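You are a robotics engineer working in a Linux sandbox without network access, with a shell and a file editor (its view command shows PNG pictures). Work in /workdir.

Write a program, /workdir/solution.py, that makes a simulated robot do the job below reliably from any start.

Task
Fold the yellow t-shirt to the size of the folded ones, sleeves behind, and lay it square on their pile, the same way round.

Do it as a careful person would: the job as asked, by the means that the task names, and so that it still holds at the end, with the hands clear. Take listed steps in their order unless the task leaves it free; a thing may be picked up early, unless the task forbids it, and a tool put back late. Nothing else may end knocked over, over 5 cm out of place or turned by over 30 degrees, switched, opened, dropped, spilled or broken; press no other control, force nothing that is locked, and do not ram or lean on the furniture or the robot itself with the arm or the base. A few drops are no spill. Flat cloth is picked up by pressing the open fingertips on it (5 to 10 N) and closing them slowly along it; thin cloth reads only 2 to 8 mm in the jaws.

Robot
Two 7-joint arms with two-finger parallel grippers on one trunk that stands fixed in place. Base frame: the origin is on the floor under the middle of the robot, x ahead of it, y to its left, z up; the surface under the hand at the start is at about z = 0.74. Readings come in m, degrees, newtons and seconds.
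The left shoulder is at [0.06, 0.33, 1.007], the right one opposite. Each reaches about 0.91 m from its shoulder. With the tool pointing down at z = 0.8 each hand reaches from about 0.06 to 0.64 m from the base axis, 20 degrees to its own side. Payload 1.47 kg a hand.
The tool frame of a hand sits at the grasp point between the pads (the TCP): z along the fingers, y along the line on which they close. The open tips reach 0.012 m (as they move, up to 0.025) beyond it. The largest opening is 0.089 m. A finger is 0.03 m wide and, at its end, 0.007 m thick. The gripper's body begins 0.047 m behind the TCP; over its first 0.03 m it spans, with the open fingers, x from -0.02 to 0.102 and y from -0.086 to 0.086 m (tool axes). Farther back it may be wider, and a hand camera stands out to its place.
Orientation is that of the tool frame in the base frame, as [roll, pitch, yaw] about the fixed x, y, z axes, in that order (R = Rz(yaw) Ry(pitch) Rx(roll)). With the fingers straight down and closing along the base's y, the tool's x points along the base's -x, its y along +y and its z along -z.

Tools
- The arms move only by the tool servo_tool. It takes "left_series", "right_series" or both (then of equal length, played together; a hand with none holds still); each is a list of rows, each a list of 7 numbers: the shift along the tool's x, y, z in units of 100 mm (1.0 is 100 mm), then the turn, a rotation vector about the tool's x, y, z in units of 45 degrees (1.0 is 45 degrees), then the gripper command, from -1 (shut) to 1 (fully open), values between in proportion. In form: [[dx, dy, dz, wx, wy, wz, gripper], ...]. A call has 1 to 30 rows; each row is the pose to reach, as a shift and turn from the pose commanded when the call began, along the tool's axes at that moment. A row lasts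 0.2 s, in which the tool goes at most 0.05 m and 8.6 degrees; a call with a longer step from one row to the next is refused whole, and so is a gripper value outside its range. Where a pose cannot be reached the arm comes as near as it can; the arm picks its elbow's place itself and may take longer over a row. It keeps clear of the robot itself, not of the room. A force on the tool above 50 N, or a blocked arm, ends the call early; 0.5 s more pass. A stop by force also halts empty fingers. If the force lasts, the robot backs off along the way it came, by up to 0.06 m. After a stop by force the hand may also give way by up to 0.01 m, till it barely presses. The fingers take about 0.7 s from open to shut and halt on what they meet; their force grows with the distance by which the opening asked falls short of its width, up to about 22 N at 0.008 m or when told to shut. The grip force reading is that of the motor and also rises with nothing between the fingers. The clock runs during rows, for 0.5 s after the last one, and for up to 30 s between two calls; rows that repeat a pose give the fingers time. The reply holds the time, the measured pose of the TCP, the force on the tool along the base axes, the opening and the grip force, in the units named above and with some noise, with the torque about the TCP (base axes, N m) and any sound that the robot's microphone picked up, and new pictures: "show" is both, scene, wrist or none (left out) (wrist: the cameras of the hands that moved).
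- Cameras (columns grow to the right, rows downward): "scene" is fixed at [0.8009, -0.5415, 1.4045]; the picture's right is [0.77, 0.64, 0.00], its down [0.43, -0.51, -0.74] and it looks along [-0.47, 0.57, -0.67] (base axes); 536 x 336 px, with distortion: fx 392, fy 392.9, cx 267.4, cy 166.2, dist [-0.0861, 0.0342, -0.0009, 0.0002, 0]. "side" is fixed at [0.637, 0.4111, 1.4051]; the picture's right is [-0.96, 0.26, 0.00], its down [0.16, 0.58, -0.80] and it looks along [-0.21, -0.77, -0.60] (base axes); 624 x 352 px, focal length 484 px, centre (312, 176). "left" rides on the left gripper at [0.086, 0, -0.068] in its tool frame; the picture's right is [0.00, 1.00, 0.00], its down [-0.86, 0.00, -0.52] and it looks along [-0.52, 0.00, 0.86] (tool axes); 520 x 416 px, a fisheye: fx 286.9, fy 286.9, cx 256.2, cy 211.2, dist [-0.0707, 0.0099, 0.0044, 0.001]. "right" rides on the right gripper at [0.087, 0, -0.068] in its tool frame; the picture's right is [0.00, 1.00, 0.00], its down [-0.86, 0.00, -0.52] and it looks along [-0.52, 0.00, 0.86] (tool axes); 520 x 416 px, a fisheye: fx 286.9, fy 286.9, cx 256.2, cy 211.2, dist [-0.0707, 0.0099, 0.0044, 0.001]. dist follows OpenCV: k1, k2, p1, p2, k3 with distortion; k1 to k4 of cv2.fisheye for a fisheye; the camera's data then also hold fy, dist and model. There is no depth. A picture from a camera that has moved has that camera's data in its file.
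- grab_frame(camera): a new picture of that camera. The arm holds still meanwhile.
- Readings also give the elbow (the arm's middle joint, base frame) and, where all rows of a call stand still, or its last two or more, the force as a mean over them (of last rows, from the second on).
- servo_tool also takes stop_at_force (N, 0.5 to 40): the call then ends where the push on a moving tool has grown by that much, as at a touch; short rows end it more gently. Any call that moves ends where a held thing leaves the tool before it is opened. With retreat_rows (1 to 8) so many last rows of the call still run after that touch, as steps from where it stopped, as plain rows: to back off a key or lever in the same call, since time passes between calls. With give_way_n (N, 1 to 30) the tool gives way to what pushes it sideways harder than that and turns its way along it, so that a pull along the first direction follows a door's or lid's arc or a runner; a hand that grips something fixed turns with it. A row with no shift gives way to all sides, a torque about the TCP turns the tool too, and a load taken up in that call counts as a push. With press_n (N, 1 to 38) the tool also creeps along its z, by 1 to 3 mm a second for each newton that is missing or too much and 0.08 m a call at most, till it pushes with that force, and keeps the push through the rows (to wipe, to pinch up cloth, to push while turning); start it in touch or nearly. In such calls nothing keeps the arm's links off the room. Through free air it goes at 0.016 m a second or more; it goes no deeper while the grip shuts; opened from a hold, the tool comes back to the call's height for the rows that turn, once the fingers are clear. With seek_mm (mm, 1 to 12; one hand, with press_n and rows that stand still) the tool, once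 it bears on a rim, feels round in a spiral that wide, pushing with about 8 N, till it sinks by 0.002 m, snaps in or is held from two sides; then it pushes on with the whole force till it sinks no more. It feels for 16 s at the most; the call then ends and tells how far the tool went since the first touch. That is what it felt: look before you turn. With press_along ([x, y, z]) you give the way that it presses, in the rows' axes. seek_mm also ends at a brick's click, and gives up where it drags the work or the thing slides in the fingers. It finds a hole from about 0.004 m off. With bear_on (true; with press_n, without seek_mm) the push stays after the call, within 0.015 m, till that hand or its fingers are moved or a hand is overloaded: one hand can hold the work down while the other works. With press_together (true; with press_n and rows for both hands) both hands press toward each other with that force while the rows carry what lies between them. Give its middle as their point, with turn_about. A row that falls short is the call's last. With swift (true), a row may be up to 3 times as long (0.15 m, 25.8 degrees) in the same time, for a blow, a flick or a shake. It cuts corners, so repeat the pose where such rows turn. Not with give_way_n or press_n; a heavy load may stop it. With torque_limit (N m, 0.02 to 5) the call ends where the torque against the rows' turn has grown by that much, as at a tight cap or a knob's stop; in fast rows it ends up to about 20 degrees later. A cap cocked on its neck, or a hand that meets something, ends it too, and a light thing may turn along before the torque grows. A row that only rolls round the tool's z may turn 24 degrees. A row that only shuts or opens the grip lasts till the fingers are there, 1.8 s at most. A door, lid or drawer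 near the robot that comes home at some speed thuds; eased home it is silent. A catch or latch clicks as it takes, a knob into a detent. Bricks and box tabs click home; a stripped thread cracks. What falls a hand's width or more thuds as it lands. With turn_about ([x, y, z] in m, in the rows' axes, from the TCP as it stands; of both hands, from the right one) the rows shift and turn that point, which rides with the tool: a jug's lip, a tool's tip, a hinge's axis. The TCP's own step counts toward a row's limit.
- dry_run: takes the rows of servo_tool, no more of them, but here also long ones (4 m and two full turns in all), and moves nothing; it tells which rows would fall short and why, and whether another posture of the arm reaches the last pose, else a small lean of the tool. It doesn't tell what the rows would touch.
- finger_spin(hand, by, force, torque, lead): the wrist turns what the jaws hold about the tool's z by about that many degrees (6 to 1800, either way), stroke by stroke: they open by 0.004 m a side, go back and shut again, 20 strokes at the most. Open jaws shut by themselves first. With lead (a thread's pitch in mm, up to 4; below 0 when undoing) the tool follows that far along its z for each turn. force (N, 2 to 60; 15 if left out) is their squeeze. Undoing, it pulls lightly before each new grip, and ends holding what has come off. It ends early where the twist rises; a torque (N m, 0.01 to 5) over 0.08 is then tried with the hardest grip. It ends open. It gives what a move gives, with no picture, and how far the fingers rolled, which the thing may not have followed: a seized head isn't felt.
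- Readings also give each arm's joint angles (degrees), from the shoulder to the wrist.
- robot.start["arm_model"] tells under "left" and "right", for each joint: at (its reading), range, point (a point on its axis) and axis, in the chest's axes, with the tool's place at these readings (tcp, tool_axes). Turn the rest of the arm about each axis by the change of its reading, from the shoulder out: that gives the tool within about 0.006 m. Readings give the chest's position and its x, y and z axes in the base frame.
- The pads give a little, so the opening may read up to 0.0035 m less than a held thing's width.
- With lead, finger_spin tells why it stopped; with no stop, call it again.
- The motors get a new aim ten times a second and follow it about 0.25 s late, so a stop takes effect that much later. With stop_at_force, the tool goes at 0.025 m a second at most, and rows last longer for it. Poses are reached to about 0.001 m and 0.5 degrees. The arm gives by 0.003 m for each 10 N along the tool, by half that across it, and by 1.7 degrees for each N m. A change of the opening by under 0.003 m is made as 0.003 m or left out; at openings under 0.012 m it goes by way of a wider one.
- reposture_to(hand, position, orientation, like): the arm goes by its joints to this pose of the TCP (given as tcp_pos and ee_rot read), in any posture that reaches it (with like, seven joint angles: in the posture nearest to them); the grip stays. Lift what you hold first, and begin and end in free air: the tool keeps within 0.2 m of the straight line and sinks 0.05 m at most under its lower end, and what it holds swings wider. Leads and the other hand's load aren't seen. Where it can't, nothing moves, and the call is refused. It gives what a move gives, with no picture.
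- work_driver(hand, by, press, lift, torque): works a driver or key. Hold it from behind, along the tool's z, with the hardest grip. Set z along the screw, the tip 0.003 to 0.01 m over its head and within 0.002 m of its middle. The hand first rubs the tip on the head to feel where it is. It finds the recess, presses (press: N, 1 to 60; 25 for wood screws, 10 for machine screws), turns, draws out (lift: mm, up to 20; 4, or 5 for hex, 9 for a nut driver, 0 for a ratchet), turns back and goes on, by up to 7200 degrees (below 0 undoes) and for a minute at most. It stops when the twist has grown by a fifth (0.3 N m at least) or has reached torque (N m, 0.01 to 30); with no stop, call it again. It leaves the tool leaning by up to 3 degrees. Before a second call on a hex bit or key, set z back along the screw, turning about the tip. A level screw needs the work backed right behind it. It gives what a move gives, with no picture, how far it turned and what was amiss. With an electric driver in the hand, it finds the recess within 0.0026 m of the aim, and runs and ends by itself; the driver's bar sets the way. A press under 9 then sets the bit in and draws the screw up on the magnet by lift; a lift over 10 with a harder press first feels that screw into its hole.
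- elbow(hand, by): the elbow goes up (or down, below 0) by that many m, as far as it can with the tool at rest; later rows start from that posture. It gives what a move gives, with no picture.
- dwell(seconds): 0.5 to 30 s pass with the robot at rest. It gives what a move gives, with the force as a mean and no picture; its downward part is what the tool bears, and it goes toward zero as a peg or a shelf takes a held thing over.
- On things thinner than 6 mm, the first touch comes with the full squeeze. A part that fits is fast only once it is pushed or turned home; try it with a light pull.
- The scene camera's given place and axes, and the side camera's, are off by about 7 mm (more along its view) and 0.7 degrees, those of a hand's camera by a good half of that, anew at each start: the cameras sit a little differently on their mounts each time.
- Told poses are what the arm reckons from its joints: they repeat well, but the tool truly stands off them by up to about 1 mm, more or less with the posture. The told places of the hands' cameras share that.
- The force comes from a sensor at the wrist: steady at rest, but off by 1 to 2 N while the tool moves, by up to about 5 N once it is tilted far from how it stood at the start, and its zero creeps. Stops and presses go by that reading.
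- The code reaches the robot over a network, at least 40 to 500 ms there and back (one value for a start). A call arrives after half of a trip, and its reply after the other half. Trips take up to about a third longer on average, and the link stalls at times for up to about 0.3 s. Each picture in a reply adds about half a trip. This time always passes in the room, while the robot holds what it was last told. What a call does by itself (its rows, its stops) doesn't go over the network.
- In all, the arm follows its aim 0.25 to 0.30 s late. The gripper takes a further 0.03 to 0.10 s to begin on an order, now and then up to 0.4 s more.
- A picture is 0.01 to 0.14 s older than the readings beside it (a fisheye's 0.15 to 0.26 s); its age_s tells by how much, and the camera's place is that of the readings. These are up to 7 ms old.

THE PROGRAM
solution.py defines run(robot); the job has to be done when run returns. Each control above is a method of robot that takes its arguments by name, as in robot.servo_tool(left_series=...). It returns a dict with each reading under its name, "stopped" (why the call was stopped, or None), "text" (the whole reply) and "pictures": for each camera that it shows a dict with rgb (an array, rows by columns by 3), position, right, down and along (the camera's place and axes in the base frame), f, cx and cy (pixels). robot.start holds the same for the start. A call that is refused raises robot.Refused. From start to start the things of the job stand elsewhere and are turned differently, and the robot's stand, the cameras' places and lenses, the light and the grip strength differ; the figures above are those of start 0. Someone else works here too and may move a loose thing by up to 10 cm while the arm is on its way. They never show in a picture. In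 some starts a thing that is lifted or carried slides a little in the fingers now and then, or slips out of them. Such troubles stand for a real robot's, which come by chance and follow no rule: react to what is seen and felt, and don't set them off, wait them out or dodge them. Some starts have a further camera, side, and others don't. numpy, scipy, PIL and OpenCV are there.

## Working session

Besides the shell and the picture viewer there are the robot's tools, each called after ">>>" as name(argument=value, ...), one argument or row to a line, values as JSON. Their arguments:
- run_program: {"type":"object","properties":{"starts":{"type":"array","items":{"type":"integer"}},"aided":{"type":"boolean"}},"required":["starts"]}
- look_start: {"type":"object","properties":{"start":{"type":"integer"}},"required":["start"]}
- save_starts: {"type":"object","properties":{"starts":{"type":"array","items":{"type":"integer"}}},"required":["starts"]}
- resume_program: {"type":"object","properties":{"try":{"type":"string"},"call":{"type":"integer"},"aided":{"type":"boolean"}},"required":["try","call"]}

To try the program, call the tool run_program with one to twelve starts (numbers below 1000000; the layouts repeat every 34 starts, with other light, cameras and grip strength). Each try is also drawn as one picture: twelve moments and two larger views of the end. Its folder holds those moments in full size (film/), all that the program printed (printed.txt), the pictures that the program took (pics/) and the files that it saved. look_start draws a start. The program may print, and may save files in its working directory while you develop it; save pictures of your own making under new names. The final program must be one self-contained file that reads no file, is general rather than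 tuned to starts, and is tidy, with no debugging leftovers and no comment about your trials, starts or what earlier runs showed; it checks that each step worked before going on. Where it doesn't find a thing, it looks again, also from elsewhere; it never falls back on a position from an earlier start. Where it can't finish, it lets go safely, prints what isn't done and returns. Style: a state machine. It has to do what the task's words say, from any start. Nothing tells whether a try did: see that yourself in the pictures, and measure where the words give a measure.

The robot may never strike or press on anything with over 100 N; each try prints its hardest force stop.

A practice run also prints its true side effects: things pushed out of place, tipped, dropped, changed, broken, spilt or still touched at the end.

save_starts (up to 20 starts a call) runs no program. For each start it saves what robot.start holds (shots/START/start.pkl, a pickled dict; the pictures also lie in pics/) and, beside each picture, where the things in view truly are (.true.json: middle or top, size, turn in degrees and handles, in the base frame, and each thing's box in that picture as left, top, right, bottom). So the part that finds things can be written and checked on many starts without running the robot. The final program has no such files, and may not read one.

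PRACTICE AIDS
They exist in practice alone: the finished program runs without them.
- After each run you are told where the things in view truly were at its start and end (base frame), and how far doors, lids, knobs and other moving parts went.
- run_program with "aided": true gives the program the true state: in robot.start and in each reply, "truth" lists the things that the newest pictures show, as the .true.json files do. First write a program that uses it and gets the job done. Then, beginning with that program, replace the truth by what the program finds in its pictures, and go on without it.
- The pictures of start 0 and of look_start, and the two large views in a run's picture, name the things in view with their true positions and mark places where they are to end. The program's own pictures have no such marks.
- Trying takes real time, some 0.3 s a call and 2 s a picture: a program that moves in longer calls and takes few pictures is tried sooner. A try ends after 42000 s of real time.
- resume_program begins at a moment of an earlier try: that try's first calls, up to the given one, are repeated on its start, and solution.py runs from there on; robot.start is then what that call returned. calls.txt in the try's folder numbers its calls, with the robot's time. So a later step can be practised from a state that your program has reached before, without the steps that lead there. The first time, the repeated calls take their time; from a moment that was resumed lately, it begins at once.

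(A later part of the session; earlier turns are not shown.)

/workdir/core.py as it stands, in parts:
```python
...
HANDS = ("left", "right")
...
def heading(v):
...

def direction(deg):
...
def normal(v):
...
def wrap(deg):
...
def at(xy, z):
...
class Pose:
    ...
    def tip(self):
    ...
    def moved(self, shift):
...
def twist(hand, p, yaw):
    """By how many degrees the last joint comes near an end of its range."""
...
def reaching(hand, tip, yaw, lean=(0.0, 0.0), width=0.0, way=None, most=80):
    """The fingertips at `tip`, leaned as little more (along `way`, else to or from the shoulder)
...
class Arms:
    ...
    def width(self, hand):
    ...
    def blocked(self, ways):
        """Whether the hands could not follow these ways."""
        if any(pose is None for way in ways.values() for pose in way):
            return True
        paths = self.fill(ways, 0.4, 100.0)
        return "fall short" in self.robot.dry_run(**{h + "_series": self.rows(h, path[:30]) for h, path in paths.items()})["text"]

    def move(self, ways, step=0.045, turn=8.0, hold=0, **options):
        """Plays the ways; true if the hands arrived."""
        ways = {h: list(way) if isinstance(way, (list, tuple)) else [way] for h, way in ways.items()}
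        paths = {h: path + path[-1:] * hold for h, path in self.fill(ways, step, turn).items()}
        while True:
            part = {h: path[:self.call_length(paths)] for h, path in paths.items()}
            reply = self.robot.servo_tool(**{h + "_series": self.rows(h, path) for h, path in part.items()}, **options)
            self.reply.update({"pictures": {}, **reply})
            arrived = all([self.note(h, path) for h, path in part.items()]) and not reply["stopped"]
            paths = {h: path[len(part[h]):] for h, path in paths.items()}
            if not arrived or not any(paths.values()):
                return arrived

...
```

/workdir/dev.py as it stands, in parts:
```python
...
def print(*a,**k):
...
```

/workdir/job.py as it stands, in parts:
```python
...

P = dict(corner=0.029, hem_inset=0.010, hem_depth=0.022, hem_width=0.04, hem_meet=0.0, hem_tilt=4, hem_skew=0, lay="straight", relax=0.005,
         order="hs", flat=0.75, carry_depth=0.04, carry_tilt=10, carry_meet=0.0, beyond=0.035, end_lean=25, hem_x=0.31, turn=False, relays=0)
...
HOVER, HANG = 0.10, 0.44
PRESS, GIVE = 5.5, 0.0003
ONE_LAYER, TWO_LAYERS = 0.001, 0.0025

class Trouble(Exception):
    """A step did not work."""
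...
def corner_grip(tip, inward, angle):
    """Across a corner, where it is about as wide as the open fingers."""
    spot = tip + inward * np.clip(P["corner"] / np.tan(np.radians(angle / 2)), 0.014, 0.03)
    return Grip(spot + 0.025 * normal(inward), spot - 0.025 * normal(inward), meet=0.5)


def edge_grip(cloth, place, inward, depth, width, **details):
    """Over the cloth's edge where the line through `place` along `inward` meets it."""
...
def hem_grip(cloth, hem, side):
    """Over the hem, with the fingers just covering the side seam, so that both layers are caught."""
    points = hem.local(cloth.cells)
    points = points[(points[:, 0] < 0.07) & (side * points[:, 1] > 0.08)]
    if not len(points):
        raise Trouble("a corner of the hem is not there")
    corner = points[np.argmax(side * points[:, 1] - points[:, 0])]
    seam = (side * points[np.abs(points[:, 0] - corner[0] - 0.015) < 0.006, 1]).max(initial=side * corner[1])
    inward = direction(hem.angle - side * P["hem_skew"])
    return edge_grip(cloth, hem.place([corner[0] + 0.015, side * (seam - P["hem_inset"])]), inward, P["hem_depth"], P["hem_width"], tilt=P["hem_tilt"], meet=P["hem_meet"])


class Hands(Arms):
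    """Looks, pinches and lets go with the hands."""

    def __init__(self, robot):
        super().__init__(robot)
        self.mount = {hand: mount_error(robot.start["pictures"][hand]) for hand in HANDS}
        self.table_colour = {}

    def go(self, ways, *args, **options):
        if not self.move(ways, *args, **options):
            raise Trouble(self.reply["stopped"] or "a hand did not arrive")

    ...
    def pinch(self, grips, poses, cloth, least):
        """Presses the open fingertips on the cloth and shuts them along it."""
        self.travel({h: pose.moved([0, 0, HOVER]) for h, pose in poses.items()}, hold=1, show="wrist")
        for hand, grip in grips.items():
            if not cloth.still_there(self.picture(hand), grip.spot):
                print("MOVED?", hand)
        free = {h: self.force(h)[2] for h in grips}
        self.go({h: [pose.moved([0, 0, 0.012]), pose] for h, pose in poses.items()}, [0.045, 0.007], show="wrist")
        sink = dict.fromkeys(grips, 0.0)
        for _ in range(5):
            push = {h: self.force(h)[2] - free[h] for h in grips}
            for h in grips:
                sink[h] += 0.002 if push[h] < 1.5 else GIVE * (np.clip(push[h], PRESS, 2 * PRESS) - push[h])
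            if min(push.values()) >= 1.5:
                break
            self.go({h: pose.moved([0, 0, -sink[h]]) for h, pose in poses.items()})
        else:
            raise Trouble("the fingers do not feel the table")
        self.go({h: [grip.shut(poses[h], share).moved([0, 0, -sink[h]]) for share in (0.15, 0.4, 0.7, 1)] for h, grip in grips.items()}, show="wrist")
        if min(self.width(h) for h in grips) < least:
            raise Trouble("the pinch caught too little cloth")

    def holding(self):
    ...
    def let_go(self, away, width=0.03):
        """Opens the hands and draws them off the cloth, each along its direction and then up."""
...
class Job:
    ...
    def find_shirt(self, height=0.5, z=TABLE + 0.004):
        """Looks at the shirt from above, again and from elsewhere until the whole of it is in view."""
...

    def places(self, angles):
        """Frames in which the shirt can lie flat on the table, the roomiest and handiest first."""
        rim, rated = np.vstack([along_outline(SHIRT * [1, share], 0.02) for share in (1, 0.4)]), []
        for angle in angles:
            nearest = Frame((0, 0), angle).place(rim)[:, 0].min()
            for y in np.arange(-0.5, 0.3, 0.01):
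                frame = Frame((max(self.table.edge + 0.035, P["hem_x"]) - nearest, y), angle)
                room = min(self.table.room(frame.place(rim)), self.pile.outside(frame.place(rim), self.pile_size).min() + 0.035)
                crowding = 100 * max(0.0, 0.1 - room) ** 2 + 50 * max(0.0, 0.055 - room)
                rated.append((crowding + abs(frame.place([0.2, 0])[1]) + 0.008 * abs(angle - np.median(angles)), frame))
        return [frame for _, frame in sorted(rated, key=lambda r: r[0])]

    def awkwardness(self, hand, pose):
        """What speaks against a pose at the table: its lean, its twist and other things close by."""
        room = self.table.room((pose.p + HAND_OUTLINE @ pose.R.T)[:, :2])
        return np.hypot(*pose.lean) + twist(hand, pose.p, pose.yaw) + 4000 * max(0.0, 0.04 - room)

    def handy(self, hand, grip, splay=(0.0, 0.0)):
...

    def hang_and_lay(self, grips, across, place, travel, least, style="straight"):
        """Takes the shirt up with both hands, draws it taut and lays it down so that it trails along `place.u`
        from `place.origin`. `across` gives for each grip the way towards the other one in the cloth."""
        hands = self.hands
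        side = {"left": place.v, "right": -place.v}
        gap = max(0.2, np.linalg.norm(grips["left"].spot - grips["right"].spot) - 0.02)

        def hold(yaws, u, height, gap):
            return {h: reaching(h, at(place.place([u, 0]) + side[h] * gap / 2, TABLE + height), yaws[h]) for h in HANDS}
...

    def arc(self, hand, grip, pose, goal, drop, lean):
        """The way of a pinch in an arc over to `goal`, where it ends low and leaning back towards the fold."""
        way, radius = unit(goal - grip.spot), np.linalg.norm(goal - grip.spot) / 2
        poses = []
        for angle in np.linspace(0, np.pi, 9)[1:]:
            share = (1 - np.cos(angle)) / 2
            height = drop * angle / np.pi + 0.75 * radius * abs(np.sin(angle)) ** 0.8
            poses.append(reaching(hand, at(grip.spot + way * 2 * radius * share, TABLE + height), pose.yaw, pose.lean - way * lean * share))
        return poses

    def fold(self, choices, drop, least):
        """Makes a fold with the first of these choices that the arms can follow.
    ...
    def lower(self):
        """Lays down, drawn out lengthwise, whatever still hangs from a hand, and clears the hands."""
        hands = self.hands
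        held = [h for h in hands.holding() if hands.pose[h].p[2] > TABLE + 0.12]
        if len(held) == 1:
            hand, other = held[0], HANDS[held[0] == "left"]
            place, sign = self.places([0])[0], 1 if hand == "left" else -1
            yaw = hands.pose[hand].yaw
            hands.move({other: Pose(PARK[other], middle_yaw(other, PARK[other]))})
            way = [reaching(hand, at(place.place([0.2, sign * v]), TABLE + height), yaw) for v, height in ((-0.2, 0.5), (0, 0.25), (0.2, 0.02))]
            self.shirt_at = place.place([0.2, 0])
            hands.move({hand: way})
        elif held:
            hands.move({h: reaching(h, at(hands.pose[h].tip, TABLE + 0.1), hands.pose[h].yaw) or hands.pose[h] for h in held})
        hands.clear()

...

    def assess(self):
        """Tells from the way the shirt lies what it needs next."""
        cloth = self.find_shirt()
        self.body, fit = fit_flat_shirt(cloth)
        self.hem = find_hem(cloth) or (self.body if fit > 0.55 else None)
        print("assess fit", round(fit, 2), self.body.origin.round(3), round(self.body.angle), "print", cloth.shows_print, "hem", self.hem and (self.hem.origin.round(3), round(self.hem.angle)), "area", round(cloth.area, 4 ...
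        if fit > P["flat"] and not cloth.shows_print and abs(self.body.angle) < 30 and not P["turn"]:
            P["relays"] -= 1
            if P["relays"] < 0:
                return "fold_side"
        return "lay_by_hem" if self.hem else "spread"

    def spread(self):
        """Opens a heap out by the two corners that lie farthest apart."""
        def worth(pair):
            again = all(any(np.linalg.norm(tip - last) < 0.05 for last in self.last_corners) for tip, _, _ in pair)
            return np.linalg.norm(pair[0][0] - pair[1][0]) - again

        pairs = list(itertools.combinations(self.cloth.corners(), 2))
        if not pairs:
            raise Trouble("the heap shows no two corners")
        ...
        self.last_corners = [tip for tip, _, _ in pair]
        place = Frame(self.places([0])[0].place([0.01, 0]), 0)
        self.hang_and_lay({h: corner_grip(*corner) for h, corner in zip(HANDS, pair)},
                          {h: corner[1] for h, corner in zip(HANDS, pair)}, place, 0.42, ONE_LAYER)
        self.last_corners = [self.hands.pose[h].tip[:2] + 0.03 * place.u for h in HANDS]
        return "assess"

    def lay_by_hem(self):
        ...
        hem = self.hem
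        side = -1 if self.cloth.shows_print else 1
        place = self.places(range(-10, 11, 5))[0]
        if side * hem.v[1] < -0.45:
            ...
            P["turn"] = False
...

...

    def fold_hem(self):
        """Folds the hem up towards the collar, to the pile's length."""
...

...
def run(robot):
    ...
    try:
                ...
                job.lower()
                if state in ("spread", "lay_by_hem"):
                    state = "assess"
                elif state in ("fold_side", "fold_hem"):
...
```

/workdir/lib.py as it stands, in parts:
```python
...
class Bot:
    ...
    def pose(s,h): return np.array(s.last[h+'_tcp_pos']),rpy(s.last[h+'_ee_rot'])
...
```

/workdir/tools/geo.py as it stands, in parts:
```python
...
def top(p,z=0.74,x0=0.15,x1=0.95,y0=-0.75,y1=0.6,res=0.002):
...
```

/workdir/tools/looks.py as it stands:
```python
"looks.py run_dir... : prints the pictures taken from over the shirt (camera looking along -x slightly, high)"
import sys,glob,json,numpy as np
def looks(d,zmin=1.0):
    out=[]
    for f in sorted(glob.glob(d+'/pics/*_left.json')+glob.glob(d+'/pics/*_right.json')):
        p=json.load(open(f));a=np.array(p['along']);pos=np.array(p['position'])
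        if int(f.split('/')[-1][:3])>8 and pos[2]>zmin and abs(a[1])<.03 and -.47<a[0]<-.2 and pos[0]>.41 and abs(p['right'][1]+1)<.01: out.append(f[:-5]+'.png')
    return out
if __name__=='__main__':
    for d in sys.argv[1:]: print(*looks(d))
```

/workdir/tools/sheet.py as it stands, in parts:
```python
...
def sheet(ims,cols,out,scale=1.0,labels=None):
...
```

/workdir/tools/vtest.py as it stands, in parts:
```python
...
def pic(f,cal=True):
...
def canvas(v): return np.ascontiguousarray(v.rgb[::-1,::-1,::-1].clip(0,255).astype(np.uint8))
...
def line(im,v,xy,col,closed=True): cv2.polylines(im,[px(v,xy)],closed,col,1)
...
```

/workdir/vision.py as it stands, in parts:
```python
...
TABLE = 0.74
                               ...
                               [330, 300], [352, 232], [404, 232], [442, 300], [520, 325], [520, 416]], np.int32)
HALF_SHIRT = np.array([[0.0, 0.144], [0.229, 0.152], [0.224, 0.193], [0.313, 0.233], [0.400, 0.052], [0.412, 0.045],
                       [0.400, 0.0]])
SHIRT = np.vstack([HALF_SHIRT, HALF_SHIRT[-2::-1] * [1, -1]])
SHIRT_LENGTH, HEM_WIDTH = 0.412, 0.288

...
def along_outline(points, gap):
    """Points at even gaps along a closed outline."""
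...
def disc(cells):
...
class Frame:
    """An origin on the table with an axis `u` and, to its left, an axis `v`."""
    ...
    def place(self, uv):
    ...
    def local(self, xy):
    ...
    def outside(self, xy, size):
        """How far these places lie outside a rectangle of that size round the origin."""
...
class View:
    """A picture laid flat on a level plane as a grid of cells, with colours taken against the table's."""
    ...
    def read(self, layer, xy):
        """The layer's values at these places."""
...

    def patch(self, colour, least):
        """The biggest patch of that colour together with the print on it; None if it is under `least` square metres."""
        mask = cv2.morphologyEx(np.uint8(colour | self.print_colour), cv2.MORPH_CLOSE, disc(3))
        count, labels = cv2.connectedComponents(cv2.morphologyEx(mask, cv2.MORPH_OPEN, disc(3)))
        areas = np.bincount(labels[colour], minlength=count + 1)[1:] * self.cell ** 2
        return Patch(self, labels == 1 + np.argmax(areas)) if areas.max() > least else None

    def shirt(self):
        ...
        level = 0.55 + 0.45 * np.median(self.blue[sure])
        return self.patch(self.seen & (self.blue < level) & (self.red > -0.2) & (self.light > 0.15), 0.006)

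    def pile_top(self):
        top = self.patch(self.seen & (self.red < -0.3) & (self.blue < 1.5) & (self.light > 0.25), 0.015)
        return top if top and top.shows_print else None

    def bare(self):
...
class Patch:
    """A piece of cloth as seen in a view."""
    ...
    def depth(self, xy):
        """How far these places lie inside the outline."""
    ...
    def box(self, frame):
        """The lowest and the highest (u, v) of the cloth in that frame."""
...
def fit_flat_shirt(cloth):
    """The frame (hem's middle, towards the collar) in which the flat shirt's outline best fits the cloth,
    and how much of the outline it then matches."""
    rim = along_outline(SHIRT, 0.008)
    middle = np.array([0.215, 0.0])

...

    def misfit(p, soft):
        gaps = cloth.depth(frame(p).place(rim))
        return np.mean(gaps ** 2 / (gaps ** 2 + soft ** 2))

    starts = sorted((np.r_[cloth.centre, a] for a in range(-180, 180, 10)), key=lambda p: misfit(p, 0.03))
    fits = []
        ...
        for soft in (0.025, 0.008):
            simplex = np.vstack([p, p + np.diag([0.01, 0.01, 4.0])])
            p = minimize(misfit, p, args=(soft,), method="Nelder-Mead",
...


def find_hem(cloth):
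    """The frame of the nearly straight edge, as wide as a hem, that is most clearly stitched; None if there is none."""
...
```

View /workdir/v/a.png

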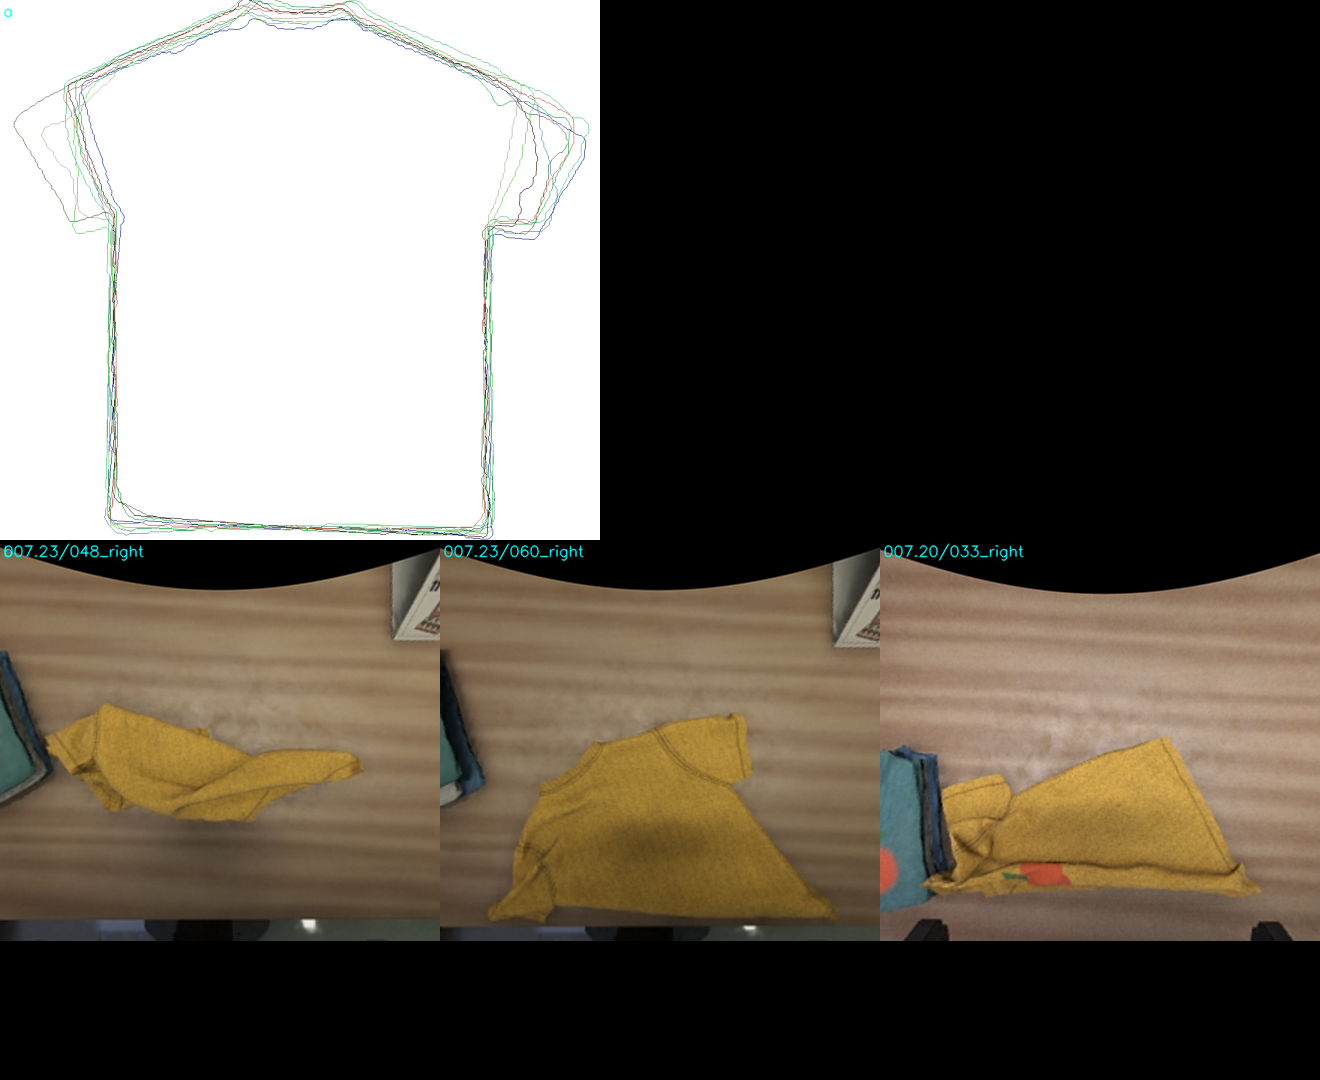

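```bash
cd /workdir; python - <<'E'
import re
s=open('vision.py').read()
s=s.replace('''HALF_SHIRT = np.array([[0.0, 0.144], [0.229, 0.152], [0.224, 0.193], [0.313, 0.233], [0.400, 0.052], [0.412, 0.045],
                       [0.400, 0.0]])''','''HALF_SHIRT = np.array([[0.0, 0.156], [0.25, 0.156], [0.25, 0.19], [0.335, 0.235], [0.39, 0.135], [0.423, 0.057], [0.432, 0.046],
                       [0.428, 0.0]])''')
s=s.replace("SHIRT_LENGTH, HEM_WIDTH = 0.412, 0.288","SHIRT_LENGTH, HALF_BODY, ARMPIT = 0.432, 0.156, 0.25")
s=s.replace('''    def patch(self, colour, least):
        """The biggest patch of that colour together with the print on it; None if it is under `least` square metres."""
        mask = cv2.morphologyEx(np.uint8(colour | self.print_colour), cv2.MORPH_CLOSE, disc(3))
        count, labels = cv2.connectedComponents(cv2.morphologyEx(mask, cv2.MORPH_OPEN, disc(3)))
        areas = np.bincount(labels[colour], minlength=count + 1)[1:] * self.cell ** 2
        return Patch(self, labels == 1 + np.argmax(areas)) if areas.max() > least else None
''','''    def patches(self, colour, least):
        """The patches with at least so many square metres of that colour, each with the print on it, the biggest first."""
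        mask = cv2.morphologyEx(np.uint8(colour | self.print_colour), cv2.MORPH_CLOSE, disc(3))
        count, labels = cv2.connectedComponents(cv2.morphologyEx(mask, cv2.MORPH_OPEN, disc(3)))
        areas = np.bincount(labels[colour], minlength=count + 1)[1:] * self.cell ** 2
        return (Patch(self, labels == 1 + k) for k in np.argsort(-areas) if areas[k] > least)
''')
s=s.replace("return self.patch(self.seen & (self.blue < level) & (self.red > -0.2) & (self.light > 0.15), 0.006)","return next(self.patches(self.seen & (self.blue < level) & (self.red > -0.2) & (self.light > 0.15), 0.006), None)")
s=s.replace('''        top = self.patch(self.seen & (self.red < -0.3) & (self.blue < 1.5) & (self.light > 0.25), 0.015)
        return top if top and top.shows_print else None
''','''        tops = self.patches(self.seen & (self.red < -0.3) & (self.blue < 1.5) & (self.light > 0.25), 0.015)
        return next((top for top in tops if top.shows_print), None)
''')
s=s.replace('''    """The frame (hem's middle, towards the collar) in which the flat shirt's outline best fits the cloth,
    and how much of the outline it then matches."""
    rim = along_outline(SHIRT, 0.008)
''','''    """The frame (hem's middle, towards the collar) in which the outline of the flat shirt's body best fits the cloth,
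    and how much of that outline it then matches. The sleeves may lie as they like."""
    rim = along_outline(SHIRT, 0.008)
    rim = rim[(rim[:, 0] < ARMPIT - 0.02) | (np.abs(rim[:, 1]) < 0.13)]
''')
open('vision.py','w').write(s)
E
cat > /tmp/t3.py <<'E'
import sys;sys.path[:0]=['/workdir/tools']
from vtest import *
from looks import looks
ims=[];lab=[]
for n in (1,33,14,23,17,31,20):
  last=None
  for f in looks(f'/workdir/runs/007_start{n}')[2:]:
    p=pic(f);v=View(p,TABLE+.004,p['position'][:2],.33);c=v.shirt()
    if last is not None and abs(c.area-last)<.0012: continue
    last=c.area
    b,q=fit_flat_shirt(c)
    if q<.55: print(n,f[-13:],round(q,2));continue
    im=canvas(v);line(im,v,b.place(SHIRT),(255,0,0));ims.append(im[10:,15:-15]);lab.append(f'{n}/{f.split("/")[-1][:3]} {q:.2f} {b.angle:.0f}')
sheet(ims,7,'/workdir/v/a.png',.75,lab)
E
python /tmp/t3.py
```

```text
23 048_right.png 0.31
23 060_right.png 0.5
23 061_right.png 0.52
17 /030_left.png 0.51
17 /038_left.png 0.52
20 033_right.png 0.47
```

View /workdir/v/a.png

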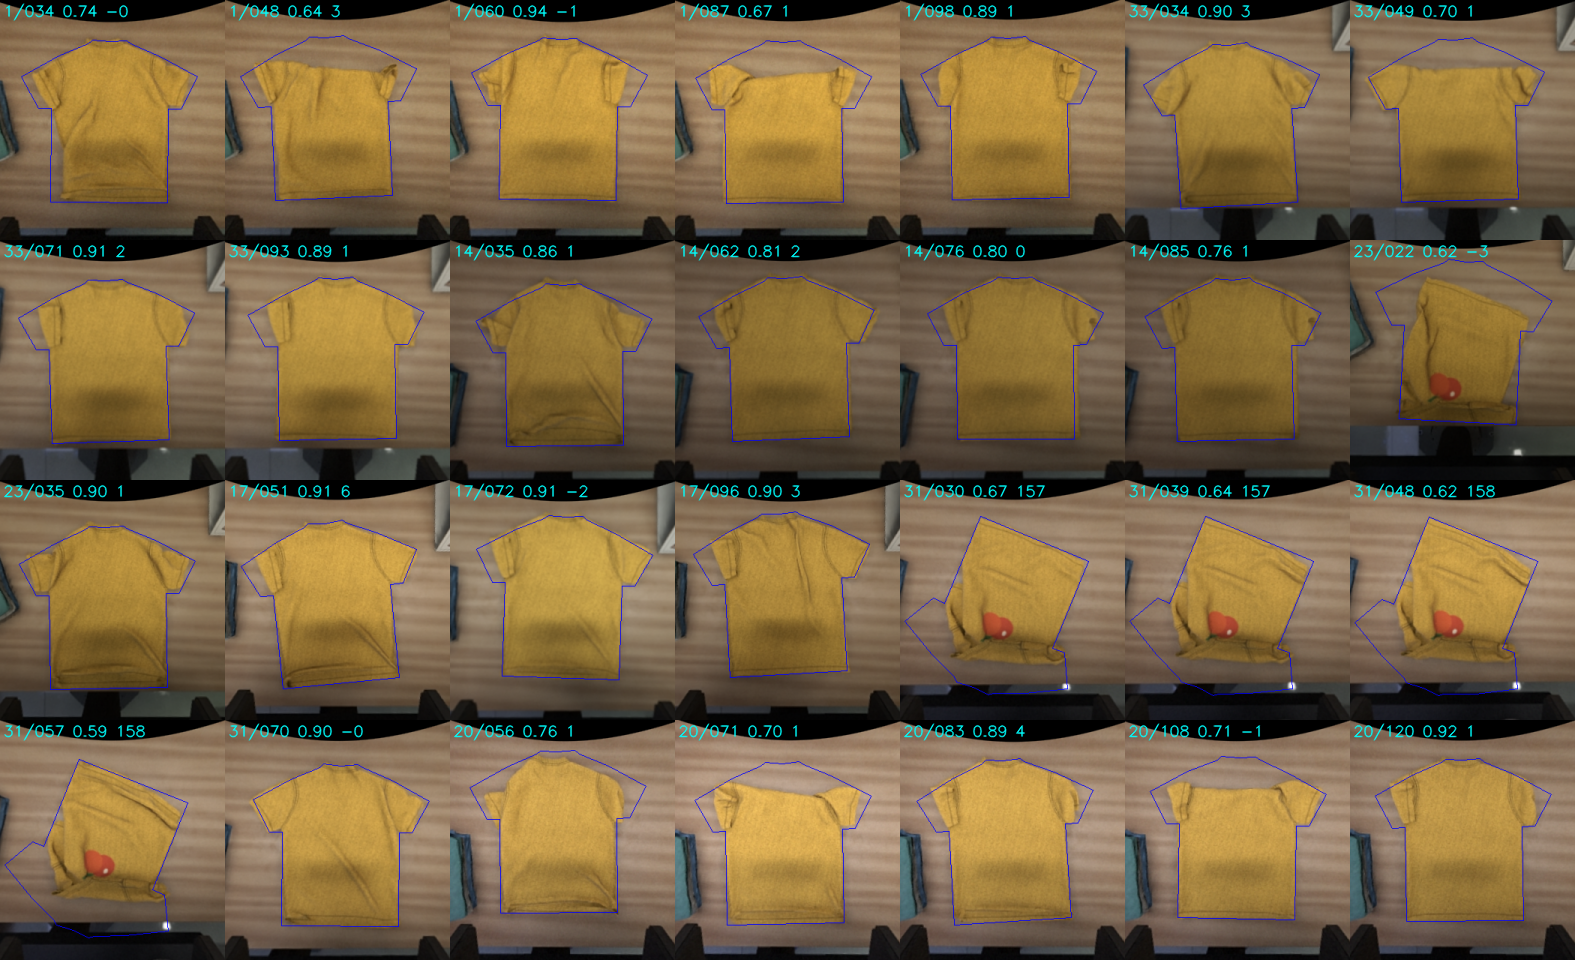

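```bash
cd /workdir; python - <<'E'
s=open('vision.py').read()
s=s.replace('''        gaps = cloth.depth(frame(p).place(rim))
        return np.mean(gaps ** 2 / (gaps ** 2 + soft ** 2))

    starts = sorted((np.r_[cloth.centre, a] for a in range(-180, 180, 10)), key=lambda p: misfit(p, 0.03))''','''        gaps = cloth.depth(frame(p).place(rim)) - np.clip(p[3], -0.002, 0.006)
        return np.mean(gaps ** 2 / (gaps ** 2 + soft ** 2))

    starts = sorted((np.r_[cloth.centre, a, 0.0] for a in range(-180, 180, 10)), key=lambda p: misfit(p, 0.03))''')
s=s.replace("np.diag([0.01, 0.01, 4.0])","np.diag([0.01, 0.01, 4.0, 0.002])")
open('vision.py','w').write(s)

s=open('job.py').read()
def rep(a,b):
    global s
    assert s.count(a)==1,(s.count(a),a)
    s=s.replace(a,b)
rep(s[s.index('P = dict('):s.index('# -----')],'''P = dict(hem_grip="hem", press=5.5, shares=(0.15, 0.4, 0.7, 1), both=True, side_bias=0.0, side_drop=0.014, relax=0.008,
         flat=0.8, carry_depth=0.04, carry_tilt=10, carry_meet=0.0, beyond=0.035, end_lean=25, relays=0)

''')
rep('PRESS, GIVE = 5.5, 0.0003\nONE_LAYER, TWO_LAYERS = 0.001, 0.0025','GIVE = 0.0003\nONE_LAYER, TWO_LAYERS = 0.001, 0.002')
rep('np.clip(push[h], PRESS, 2 * PRESS)','np.clip(push[h], P["press"], 1.6 * P["press"])')
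rep('for share in (0.15, 0.4, 0.7, 1)]','for share in P["shares"]]')
rep('P["corner"]','0.029')
rep('spot - 0.025 * normal(inward), meet=0.5)','spot - 0.025 * normal(inward), meet=0.35)')
rep('''    spot = tip + inward * np.clip(0.029 / np.tan(np.radians(angle / 2)), 0.014, 0.03)
''','''    spot = tip + inward * np.clip(0.029 / np.tan(np.radians(angle / 2)), 0.014, 0.03)
''')
rep(s[s.index('    inward = direction(hem.angle - side * P["hem_skew"])'):s.index('class Hands')],'''    if P["hem_grip"] == "seam":
        end = points[np.abs(side * points[:, 1] - seam + 0.02) < 0.006, 0].min(initial=corner[0])
        return edge_grip(cloth, hem.place([end + 0.016, side * seam]), -side * hem.v, 0.02, 0.035, tilt=3)
    return edge_grip(cloth, hem.place([corner[0] + 0.015, side * (seam - 0.012)]), hem.u, 0.026, 0.044, tilt=4)


''')
rep('''                print("MOVED?", hand)''','''                raise Trouble("the shirt has been moved")''')
rep(s[s.index('    def places(self'):s.index('    def awkwardness')],'''    def place_for(self, outline, angles, nearest):
        """The roomiest and handiest frame in which cloth of that outline can lie, no nearer to the robot than that."""
        rim, rated = np.vstack([along_outline(outline * [1, share], 0.02) for share in (1, 0.4)]), []
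        for angle in angles:
            x = max(self.table.edge + 0.03, nearest) - Frame((0, 0), angle).place(rim)[:, 0].min()
            for y in np.arange(-0.5, 0.3, 0.01):
                frame = Frame((x, y), angle)
                room = min(self.table.room(frame.place(rim)), self.pile.outside(frame.place(rim), self.pile_size).min() + 0.035)
                crowding = 100 * max(0.0, 0.1 - room) ** 2 + 50 * max(0.0, 0.055 - room)
                rated.append((crowding + abs(frame.place([0.2, 0])[1]) + 0.008 * abs(angle - np.median(angles)), frame))
        return min(rated, key=lambda r: r[0])[1]

    def place_for_width(self, width):
        """A frame in which the shirt can be laid down from two holds that far apart."""
        side = width / 2 + 0.025
        return self.place_for(np.array([[0, side], [0.1, side], [0.3, 0.15], [0.3, -0.15], [0.1, -side], [0, -side]]), [0], 0.29)

''')
rep(s[s.index('    def hang_and_lay'):s.index('    def arc(self')],'''    def hang_and_lay(self, grips, across, place_for, travel):
        """Takes the shirt up with both hands, draws it taut and lays it down so that it trails along `u` from the origin
        of the frame that `place_for` gives for its width. `across` gives for each grip the way towards the other one in the cloth."""
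        hands = self.hands
        gap = max(0.2, np.linalg.norm(grips["left"].spot - grips["right"].spot) - 0.02)
        wide = max(gap + 0.06, 0.3)
        place = place_for(wide)
        side = {"left": place.v, "right": -place.v}

        def hold(yaws, u, height, gap):
            return {h: reaching(h, at(place.place([u, 0]) + side[h] * gap / 2, TABLE + height), yaws[h]) for h in HANDS}

        def joined(*stations):
            return {h: [station[h] for station in stations] for h in HANDS}

        options = []
        for pair in itertools.product(*(grips[h].poses(h) for h in HANDS)):
            poses = dict(zip(HANDS, pair))
            yaws = {h: poses[h].yaw + wrap(heading(-side[h]) - heading(across[h])) for h in HANDS}
            cameras_between = sum(direction(yaws[h]) @ side[h] > 0.5 for h in HANDS)
            cost = sum(self.awkwardness(h, poses[h]) + twist(h, place.origin + side[h] * 0.15, yaws[h]) for h in HANDS)
            options += [(cost + 70 * cameras_between ** 2 + 1000 * short, travel - short, poses, yaws) for short in (0, 0.03, 0.06)]
        for _, start, poses, yaws in sorted(options, key=lambda option: option[0])[:24]:
            above = {h: pose.moved([0, 0, HOVER]) for h, pose in poses.items()}
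            raised = {h: reaching(h, at(grips[h].spot, TABLE + 0.2), poses[h].yaw, poses[h].lean) for h in HANDS}
            if not hands.blocked(joined(above, poses, raised, hold(yaws, start, HANG, gap), hold(yaws, start, HANG, wide),
                                        hold(yaws, start / 2, HANG / 2, wide), hold(yaws, 0, 0.012, wide))):
                break
        else:
            raise Trouble("the arms cannot take the shirt up by these corners")
        print("lay", place.origin.round(3), place.angle, start, {h: (grips[h].spot.round(3).tolist(), round(poses[h].yaw), round(yaws[h]), poses[h].lean.round().tolist()) for h in HANDS})
        hands.pinch(grips, poses, self.cloth, ONE_LAYER)
        self.shirt_at = place.place([0.2, 0])
        hands.go(joined(raised, hold(yaws, start, HANG, gap)))
        wider = [hold(yaws, start, HANG, g) for g in np.arange(gap + 0.04, 0.56, 0.04)]
        wider = list(itertools.takewhile(lambda station: all(station.values()), wider))
        hands.move(joined(*wider), 0.02, stop_at_force=2.0, show="both")
        if len(hands.holding()) < 2:
            raise Trouble("the shirt slipped from the fingers")
        gap = np.linalg.norm(hands.pose["left"].tip - hands.pose["right"].tip) - P["relax"]
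        print("taut", round(gap + P["relax"], 3))
        place = place_for(gap)
        self.shirt_at = place.place([0.2, 0])
        path = [(start + (0.015 - start) * f, HANG + (0.025 - HANG) * f) for f in (0, 0.33, 0.66, 1)] + [(0.0, 0.012)]
        hands.go(joined(*[hold(yaws, u, height, gap) for u, height in path]), 0.04)
        hands.let_go({h: side[h] if grips[h].inward @ across[h] > 0.9 else -place.u for h in HANDS})

''')
rep('place, sign = self.places([0])[0], 1 if hand == "left" else -1','place, sign = self.place_for_width(0.45), 1 if hand == "left" else -1')
rep(s[s.index('    def assess(self)'):s.index('    def spread(self)')],'''    def assess(self):
        """Tells from the way the shirt lies what it needs next."""
        cloth = self.find_shirt()
        self.body, fit = fit_flat_shirt(cloth)
        on_its_front = fit > 0.68 and not cloth.shows_print
        self.hem = self.body if on_its_front else find_hem(cloth)
        print("assess fit", round(fit, 2), self.body.origin.round(3), round(self.body.angle), "print", cloth.shows_print, "hem", self.hem and (self.hem.origin.round(3), round(self.hem.angle)), "area", round(cloth.area, 4))
        if on_its_front and fit > P["flat"] and abs(self.body.angle) < 30:
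            P["relays"] -= 1
            if P["relays"] < 0:
                return "fold_side"
        return "lay_by_hem" if self.hem else "spread"

''')
rep('''        place = Frame(self.places([0])[0].place([0.01, 0]), 0)
''','')
rep('''for h, corner in zip(HANDS, pair)}, place, 0.42, ONE_LAYER)
        self.last_corners = [self.hands.pose[h].tip[:2] + 0.03 * place.u for h in HANDS]''','''for h, corner in zip(HANDS, pair)}, self.place_for_width, 0.42)
        self.last_corners = [self.hands.pose[h].tip[:2] + [0.03, 0] for h in HANDS]''')
rep(s[s.index('        place = self.places(range(-10, 11, 5))[0]'):s.index('    def fold_hem(self)')],'''        angles = range(-10, 11, 5)
        if side * hem.v[1] < -0.45:
            side, angles = -side, range(70, 91, 5)
        place = self.place_for(SHIRT, angles, 0.31)
        sides = {"left": side, "right": -side}
        self.hang_and_lay({h: hem_grip(self.cloth, hem, s) for h, s in sides.items()}, {h: -s * hem.v for h, s in sides.items()},
                          lambda _: Frame(place.place([0.015, 0]), place.angle), 0.435)
        return "assess"

    def flap(self, side, start, end):
        """The grip on what sticks out beyond the pile's width on that side and stretch of the body, and the place
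        to which it folds; None if nothing sticks out."""
        body, half = self.body, self.pile_size[1] / 2
        points = body.local(self.cloth.outline) * [1, side]
        points = points[(start < points[:, 0]) & (points[:, 0] < end)]
        out = points[:, 1].max(initial=0)
        if out < half + 0.016:
            return None
        stations = points[points[:, 1] > max(half, out - 0.025), 0]
        station = stations.min() + 0.016 if start < 0 else np.median(stations)
        grip = edge_grip(self.cloth, body.place([station, side * out]), -side * body.v, min(0.02, 0.5 * (out - half) + 0.004), 0.033, tilt=2)
        u, v = body.local(grip.spot)
        print("flap", side, round(station, 3), round(out, 3))
        return grip, body.place([u, 2 * side * (half + P["side_bias"]) - v])

    def fold_side(self):
        """Folds a side with its sleeve over onto the back, to the pile's width."""
        half = self.pile_size[1] / 2
        low, high = self.cloth.box(self.body)
        print("strip", low.round(3), high.round(3))
        if not (low[0] > -0.04 and low[1] < 0.03 - half and high[1] > half - 0.03 and abs(high[0] - SHIRT_LENGTH) < 0.035):
            return "assess"
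        for side, stretches in itertools.product((1, -1), (((ARMPIT - 0.02, SHIRT_LENGTH), (-0.04, 0.07)), ((0.07, ARMPIT - 0.02),))):
            flaps = list(filter(None, (self.flap(side, *stretch) for stretch in stretches)))
            if flaps:
                break
        else:
            return "fold_hem"
        choices = []
        for count, order in itertools.product(range(len(flaps) if P["both"] else 1, 0, -1), (HANDS[::side], HANDS[::-side])):
            plans = [[(grip, pose, goal) for pose in self.handy(h, grip)[:3]] for h, (grip, goal) in zip(order, flaps[:count])]
            choices += [dict(zip(order, plan)) for plan in itertools.product(*plans)]
        self.fold(choices, P["side_drop"], ONE_LAYER)
        self.find_shirt()
        return "fold_side"

''')
rep('''                if state in ("spread", "lay_by_hem"):
                    state = "assess"''','''                if state in ("spread", "lay_by_hem"):
                    state = "assess"''')
rep('''        if not self.move(ways, *args, **options):''','''        if not self.move(ways, *args, **options):''')
open('job.py','w').write(s)
s=open('core.py').read()
rep('''        paths = {h: path + path[-1:] * hold''','''        if any(pose is None for way in ways.values() for pose in way):
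            return False
        paths = {h: path + path[-1:] * hold''')
open('core.py','w').write(s)
E
cat tools/mock.py tools/mockall.sh; python /tmp/t3.py >/dev/null
```

```text
"kinematic mock with a scripted, drawn cloth: checks row limits, reach, wrist range and the code paths"
import sys,os,pickle,json,numpy as np,runpy,cv2
sys.path.insert(0,'/workdir')
from scipy.spatial.transform import Rotation as Rot
import core,vision
from vision import Frame,SHIRT,along_outline,project,HANDS
SH=pickle.load(open('/workdir/tools/shapes.pkl','rb'))
EDGE={n:e for e,l in {.37:(0,6,9,19,24,27),.32:(2,4,12,13,26,28,32,33),.27:(5,7,10,16,23,25,29,30),.22:(1,3,8,11,14,15,17,18,20,21,22,31)}.items() for n in l}
rect=lambda a,b,c,d:np.array([[a,c],[b,c],[b,d],[a,d]])
circ=lambda c,r:np.array(c)+r*np.array([core.direction(a) for a in range(0,360,20)])
YEL,RED,TEAL,WOOD,DARK=(200,160,45),(205,70,50),(70,120,115),(165,135,108),(150,118,30)
class Refused(Exception):pass
class Mock:
    Refused=Refused
    def __init__(s,n):
        s.start=pickle.load(open(f'/workdir/shots/{n%34}/start.pkl','rb'));T={}
        for c in s.start['pictures']:
            for t in json.load(open(f'/workdir/shots/{n%34}/pics/000_{c}.true.json'))['things']:T[t['name']]=t
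        s.T=T;s.t=0;s.edge=EDGE[n%34];s.k=0
        for h in HANDS: s.start['pictures'][h]['rgb']=np.full((416,520,3),128,np.uint8)
        s.p={h:np.array(s.start[h+'_tcp_pos']) for h in HANDS};s.R={h:Rot.from_euler('xyz',s.start[h+'_ee_rot'],degrees=True).as_matrix() for h in HANDS}
        s.w={h:0.0888 for h in HANDS};s.yaw={h:0. for h in HANDS}
        sh=T['yellow t-shirt'];c=np.array(sh['centre'][:2]);s.fr=Frame(c,core.heading(np.array(sh['neck'][:2])-c));s.stage='heap';s.shape=SH['heap']
        t=T['folded teal t-shirt'];s.pile=Frame(t['centre'][:2],t['yaw']+90);s.stop=T.get('caddy stopper',{'centre':[0,-.7]})['centre'][1]
        s.grab={}
    def tip(s,h): return s.p[h]+s.R[h][:,2]*core.tip_length(s.w[h])
    def released(s,hs):
        tips=[s.tip(h)[:2] for h in hs]
        if len(hs)==2 and s.stage in('heap','s1','flat') :
            f=Frame((tips[0]+tips[1])/2,core.heading(tips[0]-tips[1])-90)
            if s.stage=='heap': s.fr,s.stage,s.shape=f,'s1',SH['s1']
            else: s.fr,s.stage,s.shape=Frame(f.place([-.015,0]),f.angle),'flat',along_outline(SHIRT,.005)
        elif len(hs)==2: s.stage='packet';s.shape=rect(.19,.412,-.092,.092)
        elif s.stage in('flat','side'):
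            u,v=s.fr.local(s.grab[hs[0]]);s.stage='side';m=(s.shape[:,1]*np.sign(v)>.092)&((s.shape[:,0]>.15)==(u>.15));s.shape[m,1]=np.sign(v)*.092
        else: s.stage='placed';s.fr=s.pile;s.shape=rect(-.11,.11,-.092,.092)
    def pic(s,c):
        if c not in HANDS: return s.start['pictures'][c]
        R=s.R[c];sn,cs=np.sin(np.radians(31.2)),np.cos(np.radians(31.2))
        p={**s.start['pictures'][c],'position':s.p[c]+R@core.CAMERA_AT,'right':R[:,1],'down':R@[-cs,0,-sn],'along':R@[-sn,0,cs]}
        im=np.full((416,520,3),60,np.uint8);e=s.edge
        def draw(xy,z,col):
            q=along_outline(xy,.004);u,v=project(p,np.c_[q,np.full(len(q),z)]);cv2.fillPoly(im,[np.int32(np.c_[u,v]*16)],col,cv2.LINE_AA,4)
        for y in np.arange(-1,.5,.1): draw(rect(e,e+.7,y,y+.11),.74,WOOD)
        draw(rect(e+.42,e+.6,-1,s.stop+.205),.74,(200,200,210));draw(rect(e+.08,e+.3,-1,s.stop+.02),.74,(90,120,100))
        for z in(.745,.76,.78,.802): draw(s.pile.place(rect(-.108,.108,-.09,.09)),z,TEAL if z>.8 else (60,70,110))
        draw(s.pile.place(circ((-.05,0),.03)),.802,RED)
        z=.817 if s.stage=='placed' else .745
        draw(s.fr.place(s.shape),z,YEL)
        if s.stage=='s1': draw(s.fr.place(circ((.07,.02),.02)),z,RED);draw(s.fr.place(Frame(*SH['hem']).place(rect(.016,.019,-.12,.12))),z,DARK)
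        if s.stage=='placed': draw(s.fr.place(circ((-.05,0),.03)),z,RED)
        p['rgb']=im;s.k+=1
        if os.environ.get('MOCK_PICS'): cv2.imwrite(f'/tmp/mock/{s.k:03d}.png',im[...,::-1])
        return p
    def rd(s,h,p,R,yaw): return core.Pose.read({h+'_tcp_pos':p,h+'_ee_rot':Rot.from_matrix(R).as_euler('xyz',degrees=True)},h,yaw,0)
    def run(s,k,dry):
        ser={h:k[h+'_series'] for h in HANDS if k.get(h+'_series')}
        n=len(next(iter(ser.values())));assert all(len(v)==n for v in ser.values())
        if not 1<=n<=30: raise Refused('rows')
        m=3 if k.get('swift') else 1
        P={h:[(s.p[h],s.R[h])]+[(s.p[h]+s.R[h]@np.array(r[:3])/10,s.R[h]@Rot.from_rotvec(np.array(r[3:6])*45,degrees=True).as_matrix()) for r in v] for h,v in ser.items()}
        for h,v in P.items():
            for a,b in zip(v,v[1:]):
                if not dry and(np.linalg.norm(a[0]-b[0])>0.05*m or np.degrees(Rot.from_matrix(a[1].T@b[1]).magnitude())>8.6*m): raise Refused('step')
        yaw=dict(s.yaw)
        for i in range(1,n+1):
            for h in P:
                q=s.rd(h,*P[h][i],yaw[h]);yaw[h]=q.yaw
                if not 0.14<core.stretch(h,q)<0.649: return f'{h} hand would fall short: row {i} stretch {core.stretch(h,q):.3f} {q.p}'
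                if abs(q.yaw-core.middle_yaw(h,q.p))>185: return f'{h} hand would fall short: row {i} joint 7'
            if not dry:
                rel=[]
                for h in P:
                    w=max(0.006,(ser[h][i-1][6]+1)*0.0444);s.p[h],s.R[h]=P[h][i];s.yaw[h]=yaw[h]
                    if w>.0061 and h in s.grab and s.w[h]<.0061: rel.append(h)
                    if w<.0061<s.w[h]: s.grab[h]=s.tip(h)[:2]
                    s.w[h]=w
                if rel: s.released(rel)
                s.t+=0.2
                if k.get('stop_at_force') and np.linalg.norm(s.tip('left')-s.tip('right'))>0.28: return 'stopped: the force on the tool changed'
    def force(s,h):
        R=s.R[h];low=s.tip(h)[2]-.013*abs(R[2,0])-(s.w[h]/2+.006)*abs(R[2,1]);floor=.812 if s.stage=='placed' else .7415
        return [0,0,float(np.clip((floor-low)*3000,0,60))]
    def reply(s,text='',stopped=None,cams=()):
        r={'text':text,'stopped':stopped,'clock':s.t,'pictures':{c:s.pic(c) for c in cams}}
        for h in HANDS: r.update({h+'_tcp_pos':list(s.p[h].round(4)),h+'_ee_rot':list(Rot.from_matrix(s.R[h]).as_euler('xyz',degrees=True).round(1)),h+'_grip_width':s.w[h],h+'_contact_force':s.force(h),h+'_grasp_force':0})
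        return r
    def dry_run(s,**k): return {'text':s.run(k,True) or 'every row is in reach','stopped':None}
    def servo_tool(s,**k):
        t=s.run(k,False);s.t+=0.7
        return s.reply(t or '',t if t and t.startswith('stopped') else None,[h for h in HANDS if k.get(h+'_series')] if k.get('show') in('wrist','both') else [])
    def grab_frame(s,camera): return s.reply(cams=[camera])
    def reposture_to(s,hand,position,orientation,like=None):
        s.p[hand]=np.array(position);s.R[hand]=Rot.from_euler('xyz',orientation,degrees=True).as_matrix();s.t+=3
        s.yaw[hand]=s.rd(hand,s.p[hand],s.R[hand],core.middle_yaw(hand,position)).yaw;return s.reply()
    def dwell(s,seconds): s.t+=seconds;return s.reply()
if __name__=='__main__':
    os.makedirs('/tmp/mock',exist_ok=True);os.chdir('/tmp/mock');open('log.txt','w')
    for n in sys.argv[1:]:
        os.environ['MOCK_START']=n;open('log.txt','a').write(f'=== start {n}\n');sys.modules.pop('job',None)
        m=Mock(int(n));runpy.run_path(os.environ.get('MOCK_FILE','/workdir/solution.py'))['run'](m);print(n,m.stage,round(m.t))
cd /workdir; python3 tools/mock.py ${@:-$(seq 0 33)} | tr '\n' ';'; echo; grep -E "===|TROUBLE|^lay|^carry|not folded|fold 0" /tmp/mock/log.txt | sed -e "s/'left'/L/;s/'right'/R/;s/\.0,/,/g;s/\.0\]/]/g;s/[(){}]//g;s/, /,/g;s/ L:.*R:.*\[/ R[/" | tr '\n' ' ' | sed 's/=== /\n/g' | cut -c1-260
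```

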